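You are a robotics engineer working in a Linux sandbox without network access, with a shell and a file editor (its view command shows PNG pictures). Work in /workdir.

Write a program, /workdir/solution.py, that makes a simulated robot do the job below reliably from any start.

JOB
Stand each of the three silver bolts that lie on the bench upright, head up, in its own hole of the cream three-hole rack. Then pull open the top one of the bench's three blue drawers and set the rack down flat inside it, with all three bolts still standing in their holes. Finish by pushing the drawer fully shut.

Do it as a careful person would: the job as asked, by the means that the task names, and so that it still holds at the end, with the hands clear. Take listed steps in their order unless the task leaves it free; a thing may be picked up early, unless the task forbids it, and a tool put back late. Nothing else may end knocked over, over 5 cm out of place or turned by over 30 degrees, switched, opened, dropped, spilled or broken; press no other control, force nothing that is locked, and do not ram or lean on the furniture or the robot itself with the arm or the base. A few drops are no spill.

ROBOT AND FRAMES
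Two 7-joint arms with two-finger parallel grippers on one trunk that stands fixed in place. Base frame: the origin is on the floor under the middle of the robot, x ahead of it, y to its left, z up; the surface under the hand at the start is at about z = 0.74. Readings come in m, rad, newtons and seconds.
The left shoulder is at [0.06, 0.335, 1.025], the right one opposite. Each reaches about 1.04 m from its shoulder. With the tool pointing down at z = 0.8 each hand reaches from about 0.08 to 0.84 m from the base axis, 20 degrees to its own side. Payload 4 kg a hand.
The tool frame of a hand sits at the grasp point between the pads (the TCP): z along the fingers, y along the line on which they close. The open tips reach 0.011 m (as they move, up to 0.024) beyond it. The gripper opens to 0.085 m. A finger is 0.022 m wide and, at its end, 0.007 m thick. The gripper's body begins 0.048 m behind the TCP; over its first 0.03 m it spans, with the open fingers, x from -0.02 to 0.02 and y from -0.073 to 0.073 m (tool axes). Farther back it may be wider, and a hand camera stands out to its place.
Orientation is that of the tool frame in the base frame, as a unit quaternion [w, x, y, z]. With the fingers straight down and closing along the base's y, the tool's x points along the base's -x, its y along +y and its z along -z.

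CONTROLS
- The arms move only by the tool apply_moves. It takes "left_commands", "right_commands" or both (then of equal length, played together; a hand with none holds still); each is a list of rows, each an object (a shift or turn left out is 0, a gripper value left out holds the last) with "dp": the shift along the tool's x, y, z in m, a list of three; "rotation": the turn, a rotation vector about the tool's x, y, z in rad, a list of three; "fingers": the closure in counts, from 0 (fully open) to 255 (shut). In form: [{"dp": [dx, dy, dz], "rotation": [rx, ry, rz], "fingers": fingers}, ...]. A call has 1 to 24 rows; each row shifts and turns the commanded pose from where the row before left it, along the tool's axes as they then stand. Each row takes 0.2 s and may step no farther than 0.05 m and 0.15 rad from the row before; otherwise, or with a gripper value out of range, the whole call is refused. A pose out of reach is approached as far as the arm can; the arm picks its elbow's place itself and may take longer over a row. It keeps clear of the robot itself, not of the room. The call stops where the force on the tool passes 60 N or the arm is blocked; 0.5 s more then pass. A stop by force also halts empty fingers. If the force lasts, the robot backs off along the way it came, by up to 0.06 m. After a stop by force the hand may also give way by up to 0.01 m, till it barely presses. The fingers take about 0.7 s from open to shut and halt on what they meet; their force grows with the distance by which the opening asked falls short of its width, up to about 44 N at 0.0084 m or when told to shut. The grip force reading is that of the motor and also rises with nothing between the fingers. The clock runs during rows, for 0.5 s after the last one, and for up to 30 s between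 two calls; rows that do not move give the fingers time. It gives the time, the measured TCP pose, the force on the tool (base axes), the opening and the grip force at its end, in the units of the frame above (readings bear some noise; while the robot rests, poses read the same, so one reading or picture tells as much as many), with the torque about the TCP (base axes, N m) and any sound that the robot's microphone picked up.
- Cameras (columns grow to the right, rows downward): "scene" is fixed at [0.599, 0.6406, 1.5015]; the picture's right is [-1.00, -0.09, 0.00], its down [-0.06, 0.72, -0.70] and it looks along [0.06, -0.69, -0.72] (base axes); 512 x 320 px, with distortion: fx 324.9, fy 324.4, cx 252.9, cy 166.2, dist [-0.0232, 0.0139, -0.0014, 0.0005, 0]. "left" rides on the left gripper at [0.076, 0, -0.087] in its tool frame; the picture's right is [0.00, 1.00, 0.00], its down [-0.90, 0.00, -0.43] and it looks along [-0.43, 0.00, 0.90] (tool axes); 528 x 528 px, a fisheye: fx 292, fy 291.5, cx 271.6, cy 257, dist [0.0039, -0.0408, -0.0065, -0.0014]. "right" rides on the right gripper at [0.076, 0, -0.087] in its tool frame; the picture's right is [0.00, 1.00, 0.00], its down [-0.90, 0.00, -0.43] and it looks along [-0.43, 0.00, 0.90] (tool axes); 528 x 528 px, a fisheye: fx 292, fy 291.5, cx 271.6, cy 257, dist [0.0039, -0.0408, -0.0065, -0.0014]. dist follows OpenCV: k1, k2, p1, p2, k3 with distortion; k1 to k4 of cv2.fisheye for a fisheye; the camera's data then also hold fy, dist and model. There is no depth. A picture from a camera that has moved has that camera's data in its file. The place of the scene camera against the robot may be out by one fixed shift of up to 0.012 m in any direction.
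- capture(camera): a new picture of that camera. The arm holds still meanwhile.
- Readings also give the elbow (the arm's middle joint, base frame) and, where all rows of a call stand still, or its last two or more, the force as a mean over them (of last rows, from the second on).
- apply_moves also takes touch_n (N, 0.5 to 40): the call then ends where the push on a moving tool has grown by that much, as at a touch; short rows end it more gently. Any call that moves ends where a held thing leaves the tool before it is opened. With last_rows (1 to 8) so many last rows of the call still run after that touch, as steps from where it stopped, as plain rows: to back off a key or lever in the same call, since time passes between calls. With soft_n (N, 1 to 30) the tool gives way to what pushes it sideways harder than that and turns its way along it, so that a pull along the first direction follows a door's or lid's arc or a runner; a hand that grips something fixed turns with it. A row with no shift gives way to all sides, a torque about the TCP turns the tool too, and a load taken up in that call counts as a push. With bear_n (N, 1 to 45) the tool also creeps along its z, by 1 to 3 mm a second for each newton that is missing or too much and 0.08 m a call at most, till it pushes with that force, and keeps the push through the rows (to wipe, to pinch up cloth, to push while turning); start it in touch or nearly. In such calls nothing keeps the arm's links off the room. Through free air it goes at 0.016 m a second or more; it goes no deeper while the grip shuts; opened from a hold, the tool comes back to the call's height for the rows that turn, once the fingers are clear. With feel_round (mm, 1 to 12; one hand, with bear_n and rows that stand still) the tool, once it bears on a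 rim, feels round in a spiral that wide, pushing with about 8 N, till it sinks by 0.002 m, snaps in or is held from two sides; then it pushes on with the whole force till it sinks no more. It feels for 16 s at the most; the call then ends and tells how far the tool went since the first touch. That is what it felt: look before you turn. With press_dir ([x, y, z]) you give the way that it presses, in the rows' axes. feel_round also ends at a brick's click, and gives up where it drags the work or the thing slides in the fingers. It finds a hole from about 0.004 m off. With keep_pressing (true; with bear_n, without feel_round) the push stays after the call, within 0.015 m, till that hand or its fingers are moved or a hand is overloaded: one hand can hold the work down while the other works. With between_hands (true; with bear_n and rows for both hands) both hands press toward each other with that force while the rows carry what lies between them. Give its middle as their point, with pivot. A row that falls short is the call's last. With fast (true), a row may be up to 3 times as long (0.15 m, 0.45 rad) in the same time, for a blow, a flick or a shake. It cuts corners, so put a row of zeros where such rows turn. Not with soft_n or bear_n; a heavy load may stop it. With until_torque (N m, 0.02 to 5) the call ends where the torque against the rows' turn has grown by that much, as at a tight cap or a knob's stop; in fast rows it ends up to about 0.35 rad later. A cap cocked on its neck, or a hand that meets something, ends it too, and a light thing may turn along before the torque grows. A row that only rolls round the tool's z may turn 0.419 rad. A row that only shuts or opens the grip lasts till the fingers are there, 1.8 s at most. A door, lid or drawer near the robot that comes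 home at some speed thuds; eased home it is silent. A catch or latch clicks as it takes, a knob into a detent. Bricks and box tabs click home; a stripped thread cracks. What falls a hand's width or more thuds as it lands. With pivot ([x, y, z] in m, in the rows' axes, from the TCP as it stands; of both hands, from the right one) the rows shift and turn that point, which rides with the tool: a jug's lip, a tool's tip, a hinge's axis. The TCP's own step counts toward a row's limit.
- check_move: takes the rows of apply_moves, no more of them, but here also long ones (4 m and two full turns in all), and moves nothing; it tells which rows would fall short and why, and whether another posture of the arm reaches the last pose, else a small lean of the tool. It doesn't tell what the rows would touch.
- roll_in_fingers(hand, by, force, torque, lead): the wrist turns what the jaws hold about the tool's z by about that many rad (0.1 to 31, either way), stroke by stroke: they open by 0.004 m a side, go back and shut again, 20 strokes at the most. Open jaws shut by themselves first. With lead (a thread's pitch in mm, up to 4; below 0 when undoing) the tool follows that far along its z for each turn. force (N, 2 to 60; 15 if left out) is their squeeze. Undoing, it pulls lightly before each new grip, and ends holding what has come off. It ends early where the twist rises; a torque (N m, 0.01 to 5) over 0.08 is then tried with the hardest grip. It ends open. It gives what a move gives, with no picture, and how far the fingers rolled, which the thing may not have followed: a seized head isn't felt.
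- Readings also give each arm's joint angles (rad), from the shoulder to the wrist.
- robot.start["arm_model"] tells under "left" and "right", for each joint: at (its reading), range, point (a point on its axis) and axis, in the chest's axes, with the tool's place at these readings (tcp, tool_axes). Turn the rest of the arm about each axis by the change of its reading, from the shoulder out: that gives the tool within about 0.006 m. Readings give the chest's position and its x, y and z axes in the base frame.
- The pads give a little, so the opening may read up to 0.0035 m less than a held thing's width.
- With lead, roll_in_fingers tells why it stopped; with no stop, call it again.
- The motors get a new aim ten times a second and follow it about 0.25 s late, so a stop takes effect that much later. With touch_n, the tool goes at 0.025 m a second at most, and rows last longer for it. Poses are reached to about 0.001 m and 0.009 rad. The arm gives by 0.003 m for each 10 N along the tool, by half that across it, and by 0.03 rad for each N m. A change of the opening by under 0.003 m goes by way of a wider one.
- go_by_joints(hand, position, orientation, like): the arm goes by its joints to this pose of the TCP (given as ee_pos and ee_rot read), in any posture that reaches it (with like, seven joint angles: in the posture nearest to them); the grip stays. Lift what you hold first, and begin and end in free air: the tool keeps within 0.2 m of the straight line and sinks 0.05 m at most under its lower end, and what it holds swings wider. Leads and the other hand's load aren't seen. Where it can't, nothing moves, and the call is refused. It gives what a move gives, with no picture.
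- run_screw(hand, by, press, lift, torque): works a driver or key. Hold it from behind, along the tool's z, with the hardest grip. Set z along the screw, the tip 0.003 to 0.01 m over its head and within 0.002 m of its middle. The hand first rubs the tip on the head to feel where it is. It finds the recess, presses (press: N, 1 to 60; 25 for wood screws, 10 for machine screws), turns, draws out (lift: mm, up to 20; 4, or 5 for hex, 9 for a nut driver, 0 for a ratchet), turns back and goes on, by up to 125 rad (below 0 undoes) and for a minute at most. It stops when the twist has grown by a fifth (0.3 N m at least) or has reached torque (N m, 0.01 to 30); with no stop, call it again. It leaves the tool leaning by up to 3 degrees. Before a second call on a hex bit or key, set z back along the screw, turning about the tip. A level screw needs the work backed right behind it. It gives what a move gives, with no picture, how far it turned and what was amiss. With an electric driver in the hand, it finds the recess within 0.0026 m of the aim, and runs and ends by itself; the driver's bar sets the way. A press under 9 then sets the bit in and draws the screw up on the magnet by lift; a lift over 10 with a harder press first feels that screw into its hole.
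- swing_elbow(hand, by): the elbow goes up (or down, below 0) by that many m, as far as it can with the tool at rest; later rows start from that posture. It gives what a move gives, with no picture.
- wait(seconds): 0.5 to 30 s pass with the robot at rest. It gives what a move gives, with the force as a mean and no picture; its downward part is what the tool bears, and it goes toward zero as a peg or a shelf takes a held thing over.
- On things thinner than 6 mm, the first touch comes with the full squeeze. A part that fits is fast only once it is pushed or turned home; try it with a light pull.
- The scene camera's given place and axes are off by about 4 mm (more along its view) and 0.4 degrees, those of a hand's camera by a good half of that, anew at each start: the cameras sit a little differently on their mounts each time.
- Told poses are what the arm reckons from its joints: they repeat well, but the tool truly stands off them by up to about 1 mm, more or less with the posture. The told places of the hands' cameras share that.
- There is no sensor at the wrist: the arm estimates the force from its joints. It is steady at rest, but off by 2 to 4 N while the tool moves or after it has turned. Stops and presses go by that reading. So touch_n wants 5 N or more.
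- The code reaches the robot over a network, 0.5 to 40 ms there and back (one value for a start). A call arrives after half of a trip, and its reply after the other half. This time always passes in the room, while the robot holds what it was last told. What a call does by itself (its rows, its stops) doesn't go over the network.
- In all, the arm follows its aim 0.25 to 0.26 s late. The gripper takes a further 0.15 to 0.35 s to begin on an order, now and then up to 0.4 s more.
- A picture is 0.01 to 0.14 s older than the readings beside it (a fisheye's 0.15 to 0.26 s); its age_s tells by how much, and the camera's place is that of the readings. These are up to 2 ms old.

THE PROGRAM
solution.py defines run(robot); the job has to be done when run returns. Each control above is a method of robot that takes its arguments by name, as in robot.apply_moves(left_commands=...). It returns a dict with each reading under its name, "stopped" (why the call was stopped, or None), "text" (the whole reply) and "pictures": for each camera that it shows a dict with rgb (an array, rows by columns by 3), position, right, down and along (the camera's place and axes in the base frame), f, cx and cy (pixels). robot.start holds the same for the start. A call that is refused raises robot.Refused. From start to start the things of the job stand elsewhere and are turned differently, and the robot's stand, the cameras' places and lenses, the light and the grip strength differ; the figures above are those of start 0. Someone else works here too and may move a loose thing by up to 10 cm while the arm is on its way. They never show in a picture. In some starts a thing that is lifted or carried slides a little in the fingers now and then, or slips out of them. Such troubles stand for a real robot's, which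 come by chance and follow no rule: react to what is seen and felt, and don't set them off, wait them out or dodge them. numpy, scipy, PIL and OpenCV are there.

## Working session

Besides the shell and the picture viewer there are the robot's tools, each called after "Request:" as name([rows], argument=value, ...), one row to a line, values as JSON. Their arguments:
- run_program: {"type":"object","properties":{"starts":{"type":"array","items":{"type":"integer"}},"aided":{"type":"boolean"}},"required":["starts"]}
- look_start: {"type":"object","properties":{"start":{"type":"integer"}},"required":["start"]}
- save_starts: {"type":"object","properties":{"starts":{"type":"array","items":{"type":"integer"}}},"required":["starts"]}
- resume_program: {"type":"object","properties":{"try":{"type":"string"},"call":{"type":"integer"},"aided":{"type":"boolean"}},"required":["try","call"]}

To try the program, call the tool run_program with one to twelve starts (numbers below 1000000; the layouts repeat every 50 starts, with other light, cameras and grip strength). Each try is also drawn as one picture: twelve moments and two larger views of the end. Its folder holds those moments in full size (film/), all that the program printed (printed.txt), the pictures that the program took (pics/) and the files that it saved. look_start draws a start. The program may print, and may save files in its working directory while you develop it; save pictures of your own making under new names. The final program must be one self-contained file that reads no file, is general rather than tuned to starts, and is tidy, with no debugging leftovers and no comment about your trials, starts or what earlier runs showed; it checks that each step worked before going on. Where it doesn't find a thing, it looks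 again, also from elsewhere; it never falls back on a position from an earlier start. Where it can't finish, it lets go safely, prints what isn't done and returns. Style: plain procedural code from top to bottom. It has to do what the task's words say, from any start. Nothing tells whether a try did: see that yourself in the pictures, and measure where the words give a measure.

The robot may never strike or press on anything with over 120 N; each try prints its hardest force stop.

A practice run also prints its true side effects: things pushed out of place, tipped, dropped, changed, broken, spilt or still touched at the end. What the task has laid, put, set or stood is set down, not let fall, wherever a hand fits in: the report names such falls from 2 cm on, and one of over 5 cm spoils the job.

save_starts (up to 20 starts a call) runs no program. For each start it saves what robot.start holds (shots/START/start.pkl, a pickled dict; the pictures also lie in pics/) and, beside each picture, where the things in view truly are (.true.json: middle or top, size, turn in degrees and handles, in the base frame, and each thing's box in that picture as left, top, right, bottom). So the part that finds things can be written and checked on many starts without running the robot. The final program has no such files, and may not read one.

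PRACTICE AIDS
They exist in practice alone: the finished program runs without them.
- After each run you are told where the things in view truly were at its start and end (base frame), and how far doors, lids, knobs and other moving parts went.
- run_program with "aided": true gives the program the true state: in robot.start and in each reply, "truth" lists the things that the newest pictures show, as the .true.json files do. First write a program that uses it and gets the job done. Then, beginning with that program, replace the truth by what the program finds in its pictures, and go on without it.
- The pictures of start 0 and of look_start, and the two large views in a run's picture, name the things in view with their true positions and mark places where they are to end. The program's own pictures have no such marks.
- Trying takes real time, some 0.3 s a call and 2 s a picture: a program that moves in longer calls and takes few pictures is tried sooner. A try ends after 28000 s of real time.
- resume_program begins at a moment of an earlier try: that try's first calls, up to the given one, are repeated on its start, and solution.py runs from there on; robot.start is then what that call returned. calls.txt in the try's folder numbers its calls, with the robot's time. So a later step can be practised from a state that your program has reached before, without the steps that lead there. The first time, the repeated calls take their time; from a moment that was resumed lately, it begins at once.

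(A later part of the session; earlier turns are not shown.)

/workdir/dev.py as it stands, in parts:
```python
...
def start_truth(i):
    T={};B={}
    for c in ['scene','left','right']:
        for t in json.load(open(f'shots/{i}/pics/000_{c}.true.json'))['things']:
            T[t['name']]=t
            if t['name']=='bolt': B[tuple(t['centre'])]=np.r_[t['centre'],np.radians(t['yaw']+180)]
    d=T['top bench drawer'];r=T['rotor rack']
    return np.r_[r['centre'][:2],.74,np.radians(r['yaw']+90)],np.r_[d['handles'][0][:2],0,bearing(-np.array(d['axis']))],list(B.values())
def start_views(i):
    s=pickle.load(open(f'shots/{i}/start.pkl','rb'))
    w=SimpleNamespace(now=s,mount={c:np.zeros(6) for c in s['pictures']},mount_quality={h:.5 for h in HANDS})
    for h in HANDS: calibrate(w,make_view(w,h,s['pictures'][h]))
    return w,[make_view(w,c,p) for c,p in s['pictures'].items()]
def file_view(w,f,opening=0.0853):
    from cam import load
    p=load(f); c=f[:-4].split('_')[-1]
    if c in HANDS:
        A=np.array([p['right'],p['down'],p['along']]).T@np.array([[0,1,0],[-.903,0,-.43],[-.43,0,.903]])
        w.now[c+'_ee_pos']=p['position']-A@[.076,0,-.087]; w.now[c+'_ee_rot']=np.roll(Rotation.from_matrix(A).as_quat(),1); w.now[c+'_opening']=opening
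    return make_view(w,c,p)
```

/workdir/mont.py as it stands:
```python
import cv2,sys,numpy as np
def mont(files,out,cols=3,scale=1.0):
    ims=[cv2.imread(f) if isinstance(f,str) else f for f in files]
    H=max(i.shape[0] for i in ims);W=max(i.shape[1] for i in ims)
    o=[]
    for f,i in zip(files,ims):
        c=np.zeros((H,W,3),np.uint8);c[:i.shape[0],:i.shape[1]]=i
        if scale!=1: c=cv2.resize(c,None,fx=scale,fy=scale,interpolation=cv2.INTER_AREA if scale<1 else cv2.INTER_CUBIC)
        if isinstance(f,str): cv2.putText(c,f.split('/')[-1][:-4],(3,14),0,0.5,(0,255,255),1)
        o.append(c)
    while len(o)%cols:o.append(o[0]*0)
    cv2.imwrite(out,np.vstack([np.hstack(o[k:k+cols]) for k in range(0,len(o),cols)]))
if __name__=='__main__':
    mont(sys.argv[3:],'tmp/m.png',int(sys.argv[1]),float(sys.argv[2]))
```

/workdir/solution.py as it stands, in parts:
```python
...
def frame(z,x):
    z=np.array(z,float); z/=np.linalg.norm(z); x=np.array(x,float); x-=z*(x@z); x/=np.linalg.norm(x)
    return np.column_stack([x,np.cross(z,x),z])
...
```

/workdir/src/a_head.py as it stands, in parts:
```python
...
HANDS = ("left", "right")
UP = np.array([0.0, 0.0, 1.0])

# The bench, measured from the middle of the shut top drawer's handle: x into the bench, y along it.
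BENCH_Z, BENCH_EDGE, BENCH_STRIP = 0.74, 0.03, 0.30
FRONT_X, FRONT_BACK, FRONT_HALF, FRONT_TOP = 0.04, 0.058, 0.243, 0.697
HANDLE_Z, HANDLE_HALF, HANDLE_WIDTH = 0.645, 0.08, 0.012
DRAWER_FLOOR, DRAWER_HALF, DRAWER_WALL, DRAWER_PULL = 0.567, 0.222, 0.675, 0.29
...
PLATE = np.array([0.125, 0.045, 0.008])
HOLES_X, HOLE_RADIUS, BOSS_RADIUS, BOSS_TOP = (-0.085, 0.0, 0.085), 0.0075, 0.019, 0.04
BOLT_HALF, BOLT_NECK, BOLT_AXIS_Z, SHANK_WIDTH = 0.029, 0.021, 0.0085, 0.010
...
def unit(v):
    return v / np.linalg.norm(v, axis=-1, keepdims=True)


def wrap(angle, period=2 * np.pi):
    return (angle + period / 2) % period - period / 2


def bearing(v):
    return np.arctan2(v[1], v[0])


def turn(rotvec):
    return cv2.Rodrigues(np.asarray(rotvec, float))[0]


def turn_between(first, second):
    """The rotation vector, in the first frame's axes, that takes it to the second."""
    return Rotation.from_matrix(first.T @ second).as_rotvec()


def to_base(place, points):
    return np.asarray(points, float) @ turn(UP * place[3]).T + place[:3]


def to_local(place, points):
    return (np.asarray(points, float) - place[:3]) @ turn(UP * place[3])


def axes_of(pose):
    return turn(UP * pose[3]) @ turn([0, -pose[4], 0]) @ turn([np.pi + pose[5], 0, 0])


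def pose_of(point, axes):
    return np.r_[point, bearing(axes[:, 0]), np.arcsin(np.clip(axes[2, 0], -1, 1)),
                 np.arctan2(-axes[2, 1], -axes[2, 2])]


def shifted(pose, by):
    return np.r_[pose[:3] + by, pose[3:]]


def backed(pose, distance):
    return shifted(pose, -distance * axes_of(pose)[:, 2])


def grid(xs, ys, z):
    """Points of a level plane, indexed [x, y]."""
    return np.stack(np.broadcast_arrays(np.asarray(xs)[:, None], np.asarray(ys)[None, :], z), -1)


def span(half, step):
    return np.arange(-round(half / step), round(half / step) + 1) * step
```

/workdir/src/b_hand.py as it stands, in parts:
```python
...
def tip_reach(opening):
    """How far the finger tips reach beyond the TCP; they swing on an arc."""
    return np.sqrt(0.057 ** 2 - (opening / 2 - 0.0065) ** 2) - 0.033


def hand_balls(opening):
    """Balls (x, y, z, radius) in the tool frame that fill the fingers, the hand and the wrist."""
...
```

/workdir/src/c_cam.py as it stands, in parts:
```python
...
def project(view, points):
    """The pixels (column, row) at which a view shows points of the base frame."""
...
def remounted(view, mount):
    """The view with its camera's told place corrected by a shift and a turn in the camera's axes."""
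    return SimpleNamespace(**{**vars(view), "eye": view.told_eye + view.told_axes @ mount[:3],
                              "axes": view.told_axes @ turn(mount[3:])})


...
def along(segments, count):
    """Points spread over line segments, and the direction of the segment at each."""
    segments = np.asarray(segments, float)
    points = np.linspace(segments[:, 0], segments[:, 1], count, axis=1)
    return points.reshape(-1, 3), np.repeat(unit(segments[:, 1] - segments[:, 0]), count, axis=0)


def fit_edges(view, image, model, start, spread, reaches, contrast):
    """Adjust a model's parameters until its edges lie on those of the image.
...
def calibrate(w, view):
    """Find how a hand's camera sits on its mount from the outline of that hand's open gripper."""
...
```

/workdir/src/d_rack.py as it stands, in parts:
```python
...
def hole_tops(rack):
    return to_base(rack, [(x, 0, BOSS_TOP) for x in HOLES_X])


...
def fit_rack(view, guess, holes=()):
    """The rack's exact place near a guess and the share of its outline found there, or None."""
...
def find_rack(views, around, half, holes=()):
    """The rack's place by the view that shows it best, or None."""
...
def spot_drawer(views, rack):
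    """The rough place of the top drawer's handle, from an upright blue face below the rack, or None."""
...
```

```bash
cd /workdir; cat >> src/d_rack.py <<'E'


def fit_drawer(view, guess, shut):
    """The exact place of the top handle near a guess, or None. A shut drawer's sides help too."""
    r, g, b = np.moveaxis(cv2.GaussianBlur(view.rgb, (0, 0), 1.0) + 10, -1, 0)
    bar = np.array([(0, -0.8 * HANDLE_HALF, HANDLE_Z), (0, 0.8 * HANDLE_HALF, HANDLE_Z)])
    over = unit(np.cross((0, 1, 0), to_local(guess, view.eye) - bar.mean(axis=0))) * HANDLE_WIDTH / 2
    low = FRONT_TOP - (0.3 if shut else 0.13)
    side = np.array([(FRONT_X, FRONT_HALF, FRONT_TOP - 0.03), (FRONT_X, FRONT_HALF, low)])
    points, tangents = along([bar[::-1] + over, bar - over, side, side[::-1] * (1, -1, 1)], 16)
    place, on_edge = fit_edges(
        view, 100 * (2 * b - r - g) / (2 * b + r + g),
        lambda x, step: project(view, to_base(x, points + step * tangents)),
        guess, np.array([0.1, 0.1, 1e-5, 0.3]), (28, 14, 6, 3), 2)
    on_edge = on_edge.reshape(4, -1)
    return place * (1, 1, 0, 1) if on_edge[:2].mean() > 0.3 and on_edge[2:].mean() > 0.2 else None
E
cat > src/f_plan.py <<'E'


# ---------------------------------------------------------------- room for the hand and the arm

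def block(place, xs, ys, zs, rounding=0.0):
    """An upright box (middle, yaw, half sizes, rounding) from its bounds in a thing's frame."""
    bounds = np.array([xs, ys, zs], float)
    return np.r_[to_base(place, bounds.mean(axis=1)), place[3], np.ptp(bounds, axis=1) / 2, rounding]


def obstacles(w, without=None, pulled=None):
    """Boxes round all that the hands must keep off. The back of the bench counts as full of things."""
    if w.bench is None:
        return np.array([block(np.zeros(4), (-2, 2), (-2, 2), (0, BENCH_Z + 0.1))])
    pulled = w.pulled if pulled is None else pulled
    strip = BENCH_STRIP
    if without is not None:
        strip = max(strip, to_local(w.bench, without[:3])[0] + 0.045)
    whole, wide = (-1.6, 1.6), (-FRONT_HALF, FRONT_HALF)
    drawer = np.r_[to_base(w.bench, (-pulled, 0, 0)), w.bench[3]]
    boxes = [block(w.bench, (BENCH_EDGE, 1), whole, (FRONT_TOP, BENCH_Z), 0.004),
             block(w.bench, (strip, 1), whole, (BENCH_Z, BENCH_Z + 0.042)),
             block(w.bench, (BENCH_STRIP + 0.16, 1), whole, (BENCH_Z, BENCH_Z + 0.12)),
             block(w.bench, (FRONT_X, 1), whole, (0, FRONT_TOP)),
             block(w.bench, (-0.01, 1), wide, (0, DRAWER_FLOOR - 0.05)),
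             block(drawer, (FRONT_X, FRONT_BACK), wide, (DRAWER_FLOOR, FRONT_TOP + 0.004), 0.004),
             block(drawer, (FRONT_X, 1), wide, (DRAWER_FLOOR - 0.02, DRAWER_FLOOR)),
             block(drawer, (0, 0), (-HANDLE_HALF, HANDLE_HALF), (HANDLE_Z - 0.005, HANDLE_Z + 0.005), 0.005)]
    boxes += [block(drawer, (FRONT_BACK, 1), (y, y), (DRAWER_FLOOR, DRAWER_WALL + 0.004), 0.006)
              for y in (-DRAWER_HALF, DRAWER_HALF)]
    if w.rack is not without:
        boxes.append(block(w.rack, (-PLATE[0], PLATE[0]), (-PLATE[1], PLATE[1]), (0, PLATE[2]), 0.002))
        for x, filled in zip(HOLES_X, w.filled):
            boxes.append(block(w.rack, (x, x), (0, 0), (0, BOSS_TOP), BOSS_RADIUS + 0.003))
            if filled:
                boxes.append(block(w.rack, (x, x), (0, 0), (0, PLATE[2] + 2 * BOLT_HALF + 0.002), 0.018))
    boxes += [block(bolt, (-BOLT_NECK, BOLT_NECK), (0, 0), (-BOLT_AXIS_Z, BOLT_AXIS_Z), 0.011)
              for bolt in w.bolts if bolt is not without]
    return np.array(boxes)


def gap_to(boxes, balls):
    """The least distance between any ball and any box."""
    dx, dy, dz = np.moveaxis(balls[:, None, :3] - boxes[:, :3], -1, 0)
    cos, sin = np.cos(boxes[:, 3]), np.sin(boxes[:, 3])
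    x, y, z = (np.maximum(np.abs(d) - boxes[:, 4 + k], 0)
               for k, d in enumerate((dx * cos + dy * sin, dy * cos - dx * sin, dz)))
    return (np.hypot(np.maximum(np.hypot(x, y) - boxes[:, 7], 0), z) - balls[:, 3:]).min()


def clearance(boxes, balls, poses):
    """The least distance from the boxes of balls that ride with the tool through some poses."""
    return gap_to(boxes, np.vstack([np.c_[balls[:, :3] @ axes_of(p).T + p[:3], balls[:, 3]] for p in poses]))


def arm_at(w, hand, angles):
    """The TCP, the tool's axes, and a point on and the direction of each joint's axis."""
    model = w.arm[hand]
    axes, origin, points, directions = np.eye(3), w.chest, np.empty((7, 3)), np.empty((7, 3))
    for k in range(7):
        points[k], directions[k] = axes @ model["point"][k] + origin, axes @ model["axis"][k]
        axes = axes @ turn(model["axis"][k] * (angles[k] - model["at"][k]))
        origin = points[k] - axes @ model["point"][k]
    return axes @ model["tcp"] + origin, axes @ model["tool_axes"].T, points, directions


def shoulder(w, hand):
    return w.chest + w.arm[hand]["point"][0] * (1, 1, 0)


def outward(w, hand, point):
    return bearing(point[:3] - shoulder(w, hand))


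def hands_by_distance(w, point):
    return sorted(HANDS, key=lambda hand: np.linalg.norm(point[:3] - shoulder(w, hand)))


def to_wrist(w, hand, pose):
    return backed(pose, HAND_LENGTH)[:3] - shoulder(w, hand)


def in_reach(w, hand, *poses):
    return all(0.29 < np.linalg.norm(to_wrist(w, hand, pose)) < UPPER_ARM + FOREARM - 0.01 for pose in poses)


def eased(w, hand, pose):
    """The pose moved level, toward or away from the shoulder, until the arm is neither stretched nor folded."""
    wrist = to_wrist(w, hand, pose)
    level = np.linalg.norm(wrist[:2])
    wanted = np.clip(level, 0.36, np.sqrt(max(0.7 ** 2 - wrist[2] ** 2, 0.16)))
    return shifted(pose, wrist * (1, 1, 0) * (wanted / level - 1))


def path_through(poses, step=0.045):
    """The poses with as many others between them as it takes for each step to fit into one row."""
    path = [poses[0]]
    for pose in poses[1:]:
        start = path[-1]
        change = np.r_[pose[:3] - start[:3], wrap(pose[3:] - start[3:])]
        swing = np.hypot(abs(change[3]) + abs(change[5]), change[4])
        count = int(np.ceil(max(np.linalg.norm(change[:3]) / step, swing / 0.14)))
        path += [start + change * (k + 1) / count for k in range(count)]
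    return path


def slack_along(w, hand, angles, poses, needed):
    """How far (in rad) the arm stays from its limits if it follows poses by the least joint motion."""
    limits, room = w.arm[hand]["range"], obstacles(w)
    trunk = np.array([block(np.zeros(4), (-0.09, 0.16), (-0.46, 0.46), (0.675, 0.74)),
                      block(np.zeros(4), (-0.06, -0.06), (0, 0), (0, 2), 0.035)]
                     + [block(np.r_[shoulder(w, h), 0], (0, 0), (0, 0), (-0.3, 0.05), 0.05) for h in HANDS])
    angles, slack = np.array(angles, float), np.inf
    for pose in path_through(poses):
        wanted = axes_of(pose)
        for _ in range(8):
            tcp, axes, points, directions = arm_at(w, hand, angles)
            error = np.r_[pose[:3] - tcp, np.cross(axes.T, wanted.T).sum(axis=0) / 2]
            if np.abs(error).max() < 0.001:
                break
            jacobian = np.c_[np.cross(directions, tcp - points), directions]
            angles += jacobian @ np.linalg.solve(jacobian.T @ jacobian + 1e-4 * np.eye(6), error)
        else:
            return -1
        links = np.c_[[points[3], (points[3] + points[4]) / 2, points[4], points[5], points[6], tcp], np.full(6, 0.05)]
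        slack = min(slack, (angles - limits[:, 0]).min(), (limits[:, 1] - angles).min(),
                    10 * gap_to(trunk, links) - 0.3, 10 * gap_to(room, links[:3]) - 0.1)
        if slack < needed:
            break
    return slack


def postures(w, hand, pose):
    """Joint angles that give a pose, with the elbow at several places in the upper half of its circle."""
    mirror = np.diag([1, 1 if hand == "left" else -1, 1])
    wrist, tool = mirror @ to_wrist(w, hand, pose), mirror @ axes_of(pose) @ mirror @ turn(UP * np.pi)
    length, ahead = np.linalg.norm(wrist), unit(wrist)
    raised = np.arccos(min((UPPER_ARM ** 2 + length ** 2 - FOREARM ** 2) / (2 * UPPER_ARM * length), 0.9999))
    for swivel in (0.01, -0.4, 0.4, -0.8, 0.8, -1.15):
        upper = turn(ahead * swivel) @ turn(unit(np.cross(ahead, UP)) * raised) @ ahead
        arm = np.r_[bearing(upper), np.arccos(upper[2])]
        axes = Rotation.from_euler("ZY", arm).as_matrix()
        lower = axes.T @ unit(wrist - UPPER_ARM * upper)
        elbow = np.r_[bearing(lower), np.arccos(lower[2])]
        axes = axes @ Rotation.from_euler("ZY", elbow).as_matrix()
        joints = Rotation.from_matrix(axes.T @ tool).as_euler("ZYZ")
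        for last in (joints, wrap(joints * (1, -1, 1) + (np.pi, 0, np.pi))):
            if abs(last[0]) < 2.2:
                yield np.r_[arm * (-1, 1), elbow, last]


def overhead(w, hand, pose):
    """A pose in free air above the given one."""
    return eased(w, hand, shifted(pose, UP * max(FREE_AIR - pose[2], 0)))


def fresh_start(w, hand, poses):
    """The best posture overhead from which the arm can come down and follow the poses, or None."""
    if not in_reach(w, hand, *poses):
        return None
    top, best, choice = overhead(w, hand, poses[0]), 0.18, None
    for angles in postures(w, hand, top):
        slack = slack_along(w, hand, angles, [top, *poses], best)
        if slack > best:
            best, choice = slack + 0.05, angles
        if best > 0.45:
            break
    return choice


def routes(w, hand, start, goal, balls, boxes):
    """Ways from one pose to another, each as low as it can be while it keeps the balls off the boxes."""
    change = np.r_[goal[:3] - start[:3], wrap(goal[3:] - start[3:])]
    ends = clearance(boxes, balls, [start, goal])
    turns = [change[3]] + [change[3] - np.sign(change[3]) * 2 * np.pi] * int(abs(change[3]) > 1)
    timings = [[(0.5, 0.5, 0.5)]]
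    if np.abs(change[4:]).max() > 0.3:
        timings += [[(0.25, 0.5, 0), (0.5, 1, 0)], [(0.5, 0, 1), (0.75, 0.5, 1)]]
    for change[3], timing in itertools.product(turns, timings):
        between = [start + change * np.repeat(shares, (3, 1, 2)) for shares in timing]
        if np.abs(change).max() < 0.15:
            between = []
        for height in np.arange(min(start[2], goal[2]), max(start[2], goal[2], FREE_AIR) + 0.02, 0.02):
            way = [shifted(pose, UP * max(height - pose[2], 0)) for pose in (start, *between, goal)]
            way[1:-1] = [eased(w, hand, pose) for pose in way[1:-1]]
            if clearance(boxes, balls, path_through(way, 0.015)) > min(0.02, ends - 0.002 + 0.1 * len(between)):
                if clearance(boxes, balls, path_through([start, *way, goal], 0.015)) > min(ends - 0.002, 0.005):
                    yield way + [goal]
                break
E
cat > src/g_move.py <<'E'


# ---------------------------------------------------------------- moving

def hand_pose(w, hand):
    return pose_of(w.now[hand + "_ee_pos"], Rotation.from_quat(np.roll(w.now[hand + "_ee_rot"], -1)).as_matrix())


def is_at(w, hand, pose, tolerance=0.006):
    now = hand_pose(w, hand)
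    return (np.linalg.norm(now[:3] - pose[:3]) < tolerance
            and np.linalg.norm(turn_between(axes_of(now), axes_of(pose))) < 0.05)


def move(w, hand, poses, step=0.045, **guard):
    """Move the hand straight through some poses. Tells whether it arrived without being stopped."""
    path = path_through([hand_pose(w, hand), *poses], step)
    rows = [{"dp": (axes_of(a).T @ (b[:3] - a[:3])).tolist(),
             "rotation": turn_between(axes_of(a), axes_of(b)).tolist()} for a, b in zip(path, path[1:])]
    for first in range(0, len(rows), 24):
        w.now.update(w.robot.apply_moves(**{hand + "_commands": rows[first:first + 24]}, **guard))
        if w.now["stopped"] or not is_at(w, hand, path[min(first + 24, len(rows))], 0.008):
            return False
    return True


def move_exactly(w, hand, pose):
    for _ in range(3):
        if not is_at(w, hand, pose, 0.0008) and not move(w, hand, [pose], 0.025):
            return False
    return True


def set_fingers(w, hand, opening):
    """Open or shut the fingers; returns the opening that they come to."""
    if abs(w.now[hand + "_opening"] - opening) > 0.002:
        counts = int(np.clip(round(255 * (1 - opening / WIDE_OPEN)), 0, 255))
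        w.now.update(w.robot.apply_moves(**{hand + "_commands": [{"fingers": counts}]}))
    return w.now[hand + "_opening"]


def holds(w, hand, width):
    return -0.004 < w.now[hand + "_opening"] - width < 0.003


def best_route(w, hand, poses, balls, boxes, needed):
    """The way to the first pose that leaves the arm most slack for the others, or None."""
    start, angles = hand_pose(w, hand), w.now[hand + "_joint angles"]
    needed, choice = min(needed, slack_along(w, hand, angles, [start], 0) - 0.03), None
    for way in routes(w, hand, start, poses[0], balls, boxes):
        slack = slack_along(w, hand, angles, [start, *way, *poses[1:]], needed)
        if slack > max(needed, 0):
            needed, choice = slack + 0.1, way
        if needed > 0.35:
            break
    return choice


def change_posture(w, hand, poses):
    """Reach the first pose by way of free air, in a fresh posture that suits the others."""
    angles = fresh_start(w, hand, poses)
    if angles is None:
        return False
    now, top = hand_pose(w, hand), overhead(w, hand, poses[0])
    move(w, hand, [shifted(now, UP * np.clip(FREE_AIR - 0.08 - now[2], 0, 1)), overhead(w, hand, now)])
    if w.now["stopped"]:
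        return False
    easy = rest_pose(w, hand, 0.0)
    for stations in ([(top, angles)], [(easy, next(postures(w, hand, easy))), (top, angles)]):
        try:
            for pose, like in stations:
                w.now.update(w.robot.go_by_joints(
                    hand=hand, position=pose[:3].tolist(), like=like.tolist(),
                    orientation=np.roll(Rotation.from_matrix(axes_of(pose)).as_quat(), 1).tolist()))
        except w.robot.Refused:
            continue
        return not w.now["stopped"] and move(w, hand, [poses[0]])
    return False


def travel(w, hand, poses):
    """Bring an empty hand to the first pose, in a posture from which it can follow the others."""
    way = best_route(w, hand, poses, hand_balls(w.now[hand + "_opening"]), obstacles(w), 0.22)
    return bool(way and move(w, hand, way)) or change_posture(w, hand, poses)


def rest_pose(w, hand, aside):
    heading = aside if hand == "left" else -aside
    return np.r_[shoulder(w, hand) + turn(UP * heading) @ (0.48, 0, -0.02), heading, 0.2, 0]


def park(w, hand):
    if hand not in w.parked and travel(w, hand, [rest_pose(w, hand, 0.95)]):
        w.parked.add(hand)


def approach(w, hand, poses, opening):
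    """Clear the other arm away and bring this hand, opened as given, to the first of the poses."""
    park(w, HANDS[hand == "left"])
    w.parked.discard(hand)
    set_fingers(w, hand, opening)
    return travel(w, hand, poses)


def picture(w, camera):
    """A view from a camera, taken once the arms have come to rest."""
    w.now.update(w.robot.wait(seconds=0.6))
    view = make_view(w, camera, w.robot.capture(camera=camera)["pictures"][camera])
    if camera in HANDS and w.mount_quality[camera] < 0.93 and w.now[camera + "_opening"] > WIDE_OPEN - 0.0005:
        calibrate(w, view)
    return remounted(view, w.mount[camera])


def look_at(w, hand, target, distance, slope=0.3, heading=None):
    """A view of a point from a hand's camera, at a slope from straight above, or from as near to that as it gets."""
    heading = outward(w, hand, target) if heading is None else heading
    pose = backed(np.r_[target[:3], heading, slope, 0], distance) + (0, 0, 0, 0, 0.17, 0)
    approach(w, hand, [eased(w, hand, shifted(pose, -axes_of(pose) @ CAMERA_IN_TOOL))], WIDE_OPEN)
    return picture(w, hand)
E
python3 - <<'E'
s=open('src/a_head.py').read()
s=s.replace('''
# The bench, measured''','''
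# The arm and the hand.
UPPER_ARM, FOREARM, HAND_LENGTH = 0.4208, 0.3143, 0.3095
WIDE_OPEN, CAMERA_IN_TOOL = 0.0853, np.array([0.076, 0.0, -0.087])

# The bench, measured''').replace("BENCH_STRIP = 0.74, 0.03, 0.30","BENCH_STRIP, FREE_AIR = 0.74, 0.03, 0.305, 0.94")
open('src/a_head.py','w').write(s)
E
cat > src/h_task.py <<'E'


# ---------------------------------------------------------------- looking around

def bench_point(w, x, y):
    return to_base(w.bench, (x, y, BENCH_Z))


def search_views(w):
    """Views of the surroundings from one place after another."""
    for heading, hand in itertools.product((0.0, -0.7, 0.7, -1.3, 1.3), HANDS):
        if abs(heading) < 1 or (heading > 0) == (hand == "left"):
            target = shoulder(w, hand) * (1, 1, 0) + turn(UP * heading) @ (0.8, 0, BENCH_Z)
            yield [look_at(w, hand, target, 0.55, 0.75), picture(w, "scene")]


def find_workplace(w):
    """Find the rack and, below it, the top drawer's handle, which fixes the bench's frame."""
    for hand in HANDS:
        calibrate(w, make_view(w, hand, w.now["pictures"][hand]))
    first = [make_view(w, camera, shot) for camera, shot in w.now["pictures"].items()]
    for views in itertools.chain([first], search_views(w)):
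        if w.rack is None:
            w.rack = find_rack(views, (0.6, 0, BENCH_Z), 1.0)
        if w.rack is not None:
            w.bench = spot_drawer(views, w.rack)
        if w.bench is not None:
            w.bench = look_at_handle(w)
        if w.bench is not None:
            return
    raise RuntimeError("the rack was not found" if w.rack is None else "the drawer was not found")


def look_at_handle(w):
    """The place of the top handle, from in front of it, or None."""
    handle = to_base(w.bench, (-w.pulled, 0, HANDLE_Z))
    hand = hands_by_distance(w, handle)[0]
    for distance, slope in ((0.3, 0.8), (0.38, 0.7)):
        view = look_at(w, hand, handle, distance, slope, w.bench[3])
        place = fit_drawer(view, np.r_[handle[:2], 0, w.bench[3]], w.pulled < 0.01)
        if place is not None:
            return place
    return None


def empty_holes(w):
    return [hole for hole in range(3) if not w.filled[hole]]


def see_rack(w, view, half=0.25):
    """Update the rack's place from a view; tells whether it shows the rack."""
    fit = fit_rack(view, w.rack, empty_holes(w))
    place = fit[0] if fit and fit[1] > 0.8 else find_rack([view], w.rack, half, empty_holes(w))
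    if place is not None:
        w.rack = np.r_[place[:3], w.rack[3] + wrap(place[3] - w.rack[3], np.pi)]
    return place is not None


def inspect_rack(w, hand):
    """Look at the rack from above, to learn where it is and which holes have a bolt. Returns the view."""
    for distance in (0.22, 0.35, 0.22, 0.45, 0.22):
        view = look_at(w, hand, w.rack, distance)
        if not see_rack(w, view, 0.4):
            see_rack(w, picture(w, "scene"), 0.6)
        elif distance < 0.3 and (filled := standing_bolts(view, w.rack)) is not None:
            w.filled = filled
            return view
    raise RuntimeError("the rack is no longer to be seen standing flat")


def survey_bolts(w, view):
    """Find the bolts that lie on the bench: in the given view, then from places along the bench."""
    known, w.bolts = w.bolts, []
    stations = sorted((bench_point(w, 0.16, y) for y in span(0.9, 0.3)),
                      key=lambda point: np.linalg.norm(point[:2]) + np.linalg.norm(point - w.rack[:3]))
    stations = [np.mean(known, axis=0)[:3]] * bool(known) + stations if known else stations
    stations = [point for point in stations
                if np.linalg.norm((point - shoulder(w, hands_by_distance(w, point)[0]))[:2]) < 1.05]
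    views = (look_at(w, hands_by_distance(w, point)[0], point, 0.3) for point in stations)
    for view in itertools.chain([view], views):
        for bolt in find_bolts(w, view):
            if all(np.linalg.norm(bolt[:2] - other[:2]) > 0.015 for other in w.bolts + w.not_bolts):
                w.bolts.append(bolt)
        if len(w.bolts) >= len(empty_holes(w)):
            return


# ---------------------------------------------------------------- picking up and setting down

def grip_pose(point, heading, pitch, lowest, width):
    """The pose whose axis passes through a point while the fingers, shut to a width, come down to a height."""
    pose = np.r_[point, heading, pitch, 0]
    height = lowest + tip_reach(width) * np.cos(pitch) + 0.011 * abs(np.sin(pitch))
    return backed(pose, (height - point[2]) / np.cos(pitch))


def load_balls(place, shape, grip):
    """Balls given in a thing's frame, as they ride in the frame of the tool that grips it."""
    return np.c_[(to_base(place, shape[:, :3]) - grip[:3]) @ axes_of(grip), shape[:, 3]]


def carried_to(grip, place, new_place):
    """The pose of a hand that gripped a thing at one place when the thing stands at another."""
    return np.r_[to_base(new_place, to_local(place, grip[:3])), grip[3] + new_place[3] - place[3], grip[4:]]


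def take(w, hand, grip, width):
    """Come down on a thing and grip it. If that fails, let go and rise again."""
    opening, above = w.now[hand + "_opening"], hand_pose(w, hand)
    if move_exactly(w, hand, shifted(grip, UP * max(above[2] - grip[2] - 0.03, 0.025))):
        for _ in range(2):
            if not is_at(w, hand, grip, 0.002):
                move(w, hand, [grip], touch_n=7)
        if is_at(w, hand, grip, 0.003):
            set_fingers(w, hand, 0)
            if holds(w, hand, width):
                return True
    set_fingers(w, hand, opening)
    move(w, hand, [shifted(hand_pose(w, hand), UP * (above[2] - hand_pose(w, hand)[2]))])
    return False


def set_down(w, hand, pose, opening, rise):
    """Lower what the hand holds until it rests, near a pose below the hand; then let go and rise."""
    move(w, hand, [shifted(pose, UP * min(0.02, hand_pose(w, hand)[2] - pose[2]))], 0.025)
    for force in (7, 10, 14):
        if hand_pose(w, hand)[2] > pose[2] + 0.001:
            move(w, hand, [shifted(pose, -0.004 * UP)], 0.004, touch_n=force)
    set_fingers(w, hand, opening)
    move(w, hand, [shifted(hand_pose(w, hand), UP * rise)], 0.03)


def plan_transfer(w, place, shape, grips, targets, rise):
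    """Choose among grips (hand, pose, opening) and the places that targets(hand, pose) offers.

    Returns the hand, its grip, the opening, the new place and the hand's whole way, or None.
    """
    boxes = obstacles(w, place)
    for hand, grip, opening in grips:
        if fresh_start(w, hand, [shifted(grip, UP * rise), grip]) is None:
            continue
        fingers, load, trials = hand_balls(opening), load_balls(place, shape, grip), 0
        for target in targets(hand, grip):
            drop = carried_to(grip, place, target)
            lifted, over, away = shifted(grip, UP * 0.03), shifted(drop, UP * 0.03), shifted(drop, UP * rise)
            if (not in_reach(w, hand, drop, away) or clearance(boxes, fingers, [drop]) < 0.0005
                    or clearance(boxes, fingers[fingers[:, 2] < -0.04], [drop, away]) < 0.012):
                continue
            for way in routes(w, hand, lifted, over, np.vstack([fingers, load]), boxes):
                poses = [shifted(grip, UP * rise), grip, *way, drop, away]
                if fresh_start(w, hand, poses) is not None:
                    return hand, grip, opening, target, poses
            trials += 1
            if trials == 4:
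                break
    return None


def carry(w, hand, place, shape, target, opening, rise):
    """Carry a thing just gripped to a new place, level all the way. Tells whether it got there."""
    grip, width = hand_pose(w, hand), w.now[hand + "_opening"]
    drop = carried_to(grip, place, target)
    balls = np.vstack([hand_balls(opening), load_balls(place, shape, grip)])
    way = move(w, hand, [shifted(grip, UP * 0.03)], 0.015) and holds(w, hand, width) and best_route(
        w, hand, [shifted(drop, UP * 0.03), drop], balls, obstacles(w, place), 0.03)
    if not way:
        set_down(w, hand, grip, opening, rise)
        return False
    if move(w, hand, way, 0.03) and holds(w, hand, width):
        set_down(w, hand, drop, opening, rise)
        return True
    if holds(w, hand, width):
        back = best_route(w, hand, [shifted(grip, UP * 0.03), grip], balls, obstacles(w, place), 0.0)
        if not (back and move(w, hand, back, 0.03)):
            raise RuntimeError("the arm got stuck while carrying")
        set_down(w, hand, grip, opening, rise)
    else:
        set_fingers(w, hand, opening)
        move(w, hand, [shifted(hand_pose(w, hand), UP * 0.05)])
    return False


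def free_places(w, place, shape, yaws, margin):
    """Places on the front strip of the bench where a thing would lie clear of all else."""
    boxes = obstacles(w, place)
    boxes = boxes[boxes[:, 2] > BENCH_Z]
    middle = to_local(w.bench, place[:3])[1]
    for x, y, yaw in itertools.product(np.arange(0.09, 0.25, 0.025), middle + span(0.5, 0.05), yaws):
        spot = np.r_[to_base(w.bench, (x, y, place[2])), yaw]
        points = to_base(spot, shape[:, :3])
        if (abs(y) < 0.5 and to_local(w.bench, points)[:, 0].min() > BENCH_EDGE + 0.015
                and gap_to(boxes, np.c_[points, shape[:, 3]]) > margin):
            yield spot


# ---------------------------------------------------------------- the rack

def rack_shape():
    plate = grid(span(0.12, 0.02), span(0.04, 0.02), 0.005).reshape(-1, 3)
    return np.vstack([np.c_[plate, np.full(len(plate), 0.005)], [(x, 0, 0.045, 0.022) for x in HOLES_X]])


def rack_grips(w, steepest):
    """Grips on the rack's middle boss, the most upright first."""
    boxes, middle = obstacles(w), to_base(w.rack, (0, 0, 0.025))
    for pitch in np.arange(0.0, steepest, 0.13):
        for off, hand in itertools.product((0, 0.35, -0.35, 0.7, -0.7, 1.1, -1.1), hands_by_distance(w, middle)):
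            grip = grip_pose(middle, outward(w, hand, middle) + off, pitch, w.rack[2] + 0.011, 2 * BOSS_RADIUS)
            above = shifted(grip, UP * RACK_RISE)
            if (in_reach(w, hand, grip, above)
                    and clearance(boxes, hand_balls(RACK_OPENING), path_through([above, grip], 0.02)) > 0.002):
                yield hand, grip, RACK_OPENING


def move_rack(w, plan):
    """Carry the rack as planned, unless a last look shows that it has been moved. Tells whether it got there."""
    hand, grip, opening, target, poses = plan
    planned = w.rack
    if not approach(w, hand, poses, opening) or not see_rack(w, picture(w, hand)):
        return False
    if np.linalg.norm(w.rack[:2] - planned[:2]) > 0.012 or abs(w.rack[3] - planned[3]) > 0.1:
        return False
    if not take(w, hand, carried_to(grip, planned, w.rack), 2 * BOSS_RADIUS):
        return False
    if not carry(w, hand, w.rack, rack_shape(), target, opening, RACK_RISE):
        return False
    w.rack = target
    return True


def bring_rack_nearer(w, worker):
    """Move the rack along the bench to a free place in easy reach of a hand."""
    def cost(spot):
        reach = np.linalg.norm((hole_tops(spot) - shoulder(w, worker))[:, :2], axis=1).max()
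        return (abs(reach - 0.74) + 0.2 * np.linalg.norm(spot[:2] - w.rack[:2]) + 0.02 * abs(spot[3] - w.rack[3])
                + 0.03 * abs(np.cos(spot[3] - outward(w, worker, spot))))

    spots = sorted(free_places(w, w.rack, rack_shape(), w.rack[3] + span(1.6, 0.4), 0.04), key=cost)
    spots = [spot for spot in spots if np.linalg.norm((spot - w.rack) * (1, 1, 0, 0.1)) > 0.03][:40]
    plan = plan_transfer(w, w.rack, rack_shape(), rack_grips(w, 1.2), lambda hand, grip: spots, RACK_RISE)
    if plan is None:
        raise RuntimeError("the rack is out of reach")
    move_rack(w, plan)


# ---------------------------------------------------------------- the bolts

def bolt_shape():
    return np.array([(x, 0, 0, 0.0055) for x in (-0.024, -0.012, 0, 0.012)] + [(0.023, 0, 0, 0.0085)])


def shank_grip(bolt, pitch):
    """The grip on a lying bolt's shank, just under its head, with the hand's camera on the head's side."""
    return grip_pose(to_base(bolt, (0.005, 0, 0)), bolt[3], pitch, bolt[2] - BOLT_AXIS_Z + 0.0015, SHANK_WIDTH)


def shank_grips(w, hand, bolt, boxes):
    """Those grips on a bolt's shank, with their openings, that are in reach and have room."""
    for opening, pitch in itertools.product((0.032, 0.02), (-0.26, -0.17, -0.36, -0.46)):
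        grip = shank_grip(bolt, pitch)
        if (in_reach(w, hand, grip, shifted(grip, UP * BOLT_RISE))
                and clearance(boxes, hand_balls(opening), [grip]) > 0.001):
            yield grip, opening


def bolt_in_hand(bolt, grip):
    """A lying bolt as (x, z, pitch) in the gripping hand: its tip, and the pitch that stands it upright."""
    tip = (to_base(bolt, (-BOLT_HALF, 0, 0)) - grip[:3]) @ axes_of(grip)
    return np.array([tip[0], tip[2], np.pi / 2 + grip[4]])


def insertion_poses(w, hole, heading, held):
    """The poses to look at a hole, to hold the tip just over it, to sink the bolt in, and to leave."""
    top = hole_tops(w.rack)[hole]
    touch = np.r_[top, heading, held[2], 0]
    touch = shifted(touch, -axes_of(touch) @ (held[0], 0, held[1]))
    lowest = touch[2] - tip_reach(SHANK_WIDTH) * abs(np.cos(held[2])) - 0.011 * np.sin(held[2])
    sunk = shifted(touch, -UP * min(lowest - top[2] - 0.003, BOSS_TOP - PLATE[2] - 0.002))
    back = turn(UP * heading) @ (-1, 0, 0)
    return [shifted(touch, 0.06 * back + 0.04 * UP), shifted(touch, 0.006 * UP), sunk,
            shifted(sunk, 0.02 * back + 0.045 * UP)]


def insertions(w, hand, hole, held):
    """The headings from which a hand has reach and room to stand a held bolt in a hole, with the poses."""
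    boxes, balls = obstacles(w), hand_balls(RELEASE_OPENING)
    for off in sorted(span(1.4, 0.2), key=abs):
        poses = insertion_poses(w, hole, outward(w, hand, hole_tops(w.rack)[hole]) + off, held)
        if (in_reach(w, hand, *poses) and clearance(boxes, balls, poses) > 0.001
                and clearance(boxes, balls[balls[:, 2] < -0.04], poses) > 0.004):
            yield poses


def next_hole(w, hand):
    """The farthest empty hole, so that no standing bolt comes to be under the hand."""
    return max(empty_holes(w), key=lambda hole: np.linalg.norm(hole_tops(w.rack)[hole] - shoulder(w, hand)))


def look_again(w, hand, bolt):
    """The bolt's place from just above it; None if it is not lying as was thought."""
    seen = find_bolts(w, picture(w, hand), bolt)
    near = [other for other in seen if np.linalg.norm(other[:2] - bolt[:2]) < 0.015]
    if near and abs(wrap(near[0][3] - bolt[3])) < 0.25:
        return near[0]
    if near:
        w.sure_bolts.append(near[0])
    else:
        w.not_bolts.append(bolt)
    return None


def stand_bolt(w, hand, bolt, grip, opening):
    """Pick a bolt up by its shank, turn it upright and stand it in the next hole."""
    if not approach(w, hand, [shifted(grip, UP * BOLT_RISE), grip], opening):
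        return
    seen = look_again(w, hand, bolt)
    if seen is None or not take(w, hand, shank_grip(seen, grip[4]), SHANK_WIDTH):
        return
    grip = hand_pose(w, hand)
    held, hole = bolt_in_hand(seen, grip), next_hole(w, hand)
    balls = np.vstack([hand_balls(SHANK_WIDTH), load_balls(seen, bolt_shape(), grip)])
    w.bolts = [other for other in w.bolts if other is not bolt]
    move(w, hand, [shifted(grip, UP * 0.03)], 0.02)
    for _ in range(5):
        if not holds(w, hand, SHANK_WIDTH):
            break
        poses = go_to_hole(w, hand, hole, held, balls)
        if poses is None:
            continue
        view, planned = picture(w, hand), poses[1]
        held = see_held_bolt(view, held)
        if not see_rack(w, view):
            see_rack(w, picture(w, "scene"), 0.4)
            continue
        _, over, sunk, away = insertion_poses(w, hole, planned[3], held)
        if np.linalg.norm(over[:3] - planned[:3]) > 0.012 or abs(over[4] - planned[4]) > 0.08:
            continue
        if not move(w, hand, [shifted(over, UP * 0.02)]) or not move_exactly(w, hand, over):
            continue
        move(w, hand, [sunk], 0.005, touch_n=6)
        if hand_pose(w, hand)[2] < sunk[2] + 0.006:
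            set_fingers(w, hand, RELEASE_OPENING)
            move(w, hand, [away], 0.02)
            w.filled[hole] = True
            return
        move(w, hand, [shifted(over, UP * 0.02)], 0.02)
    if holds(w, hand, SHANK_WIDTH):
        poses = [shifted(grip, UP * 0.04), grip]
        way = best_route(w, hand, poses, balls, obstacles(w), 0.05)
        if not (way and move(w, hand, way) or change_posture(w, hand, poses)) and holds(w, hand, SHANK_WIDTH):
            raise RuntimeError("the arm got stuck with a bolt")
        set_down(w, hand, grip, opening, BOLT_RISE)


def go_to_hole(w, hand, hole, held, balls):
    """Carry a held bolt, low over the bench if the arm allows, to where it faces a hole. Gives the poses there."""
    options = list(insertions(w, hand, hole, held))
    for poses in options:
        way = best_route(w, hand, poses, balls, obstacles(w), 0.15)
        if way:
            return poses if move(w, hand, way) else None
    for poses in options:
        if fresh_start(w, hand, poses) is not None:
            return poses if change_posture(w, hand, poses) else None
    return None


def fetch_bolt(w, bolt):
    """Lay a bolt that cannot be taken by its shank as it lies somewhere better. Tells whether there is a way."""
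    boxes = obstacles(w, bolt)

    def grips():
        for skew, pitch, quarter, hand in itertools.product(
                (0, 0.2, -0.2, 0.4, -0.4), np.arange(0, 1.05, 0.17), (0, 2, 1, 3), hands_by_distance(w, bolt)):
            width, opening = (2 * BOLT_HALF, 0.078) if quarter % 2 else (SHANK_WIDTH, 0.028 + 0.03 * abs(skew))
            point = to_base(bolt, (0 if quarter % 2 else -0.002, 0, 0))
            grip = grip_pose(point, bolt[3] + quarter * np.pi / 2 + skew, pitch, bolt[2] - BOLT_AXIS_Z + 0.0015, width)
            grip = shifted(grip, turn(UP * grip[3]) @ (0.006 * np.sin(pitch), 0, 0))
            if abs(skew) * (quarter % 2) < 0.3 and clearance(boxes, hand_balls(opening), [grip]) > 0.001:
                yield hand, grip, opening

    def targets(hand, grip):
        spots = sorted(free_places(w, bolt, bolt_shape(), [w.bench[3]], 0.06),
                       key=lambda spot: abs(np.linalg.norm((spot[:3] - shoulder(w, hand))[:2]) - 0.58)
                       + 0.3 * np.linalg.norm(spot[:2] - bolt[:2]))
        for spot, off in itertools.product(spots[:20], (0, 0.5, -0.5, 1.0, -1.0)):
            spot = np.r_[spot[:3], bolt[3] + outward(w, hand, spot) + off - grip[3]]
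            if any(next(shank_grips(w, either, spot, boxes), None) for either in HANDS):
                yield spot

    plan = plan_transfer(w, bolt, bolt_shape(), grips(), targets, BOLT_RISE)
    if plan is None:
        return False
    hand, grip, opening, target, poses = plan
    seen = look_again(w, hand, bolt) if approach(w, hand, poses, opening) else None
    if seen is not None and take(w, hand, carried_to(grip, bolt, seen), 2 * BOLT_HALF if opening > 0.07 else SHANK_WIDTH):
        bolt[:] = seen
        if carry(w, hand, bolt, bolt_shape(), target, opening, BOLT_RISE):
            bolt[:] = target
    return True


def work_on_a_bolt(w):
    """Do the next thing that brings a bolt nearer to its hole. Returns the hand that should look at the result."""
    pairs = sorted(itertools.product(HANDS, w.bolts), key=lambda pair: sum(
        np.linalg.norm(place[:3] - shoulder(w, pair[0])) for place in (pair[1], w.rack)))
    picks = [(hand, bolt, grip, opening) for hand, bolt in pairs
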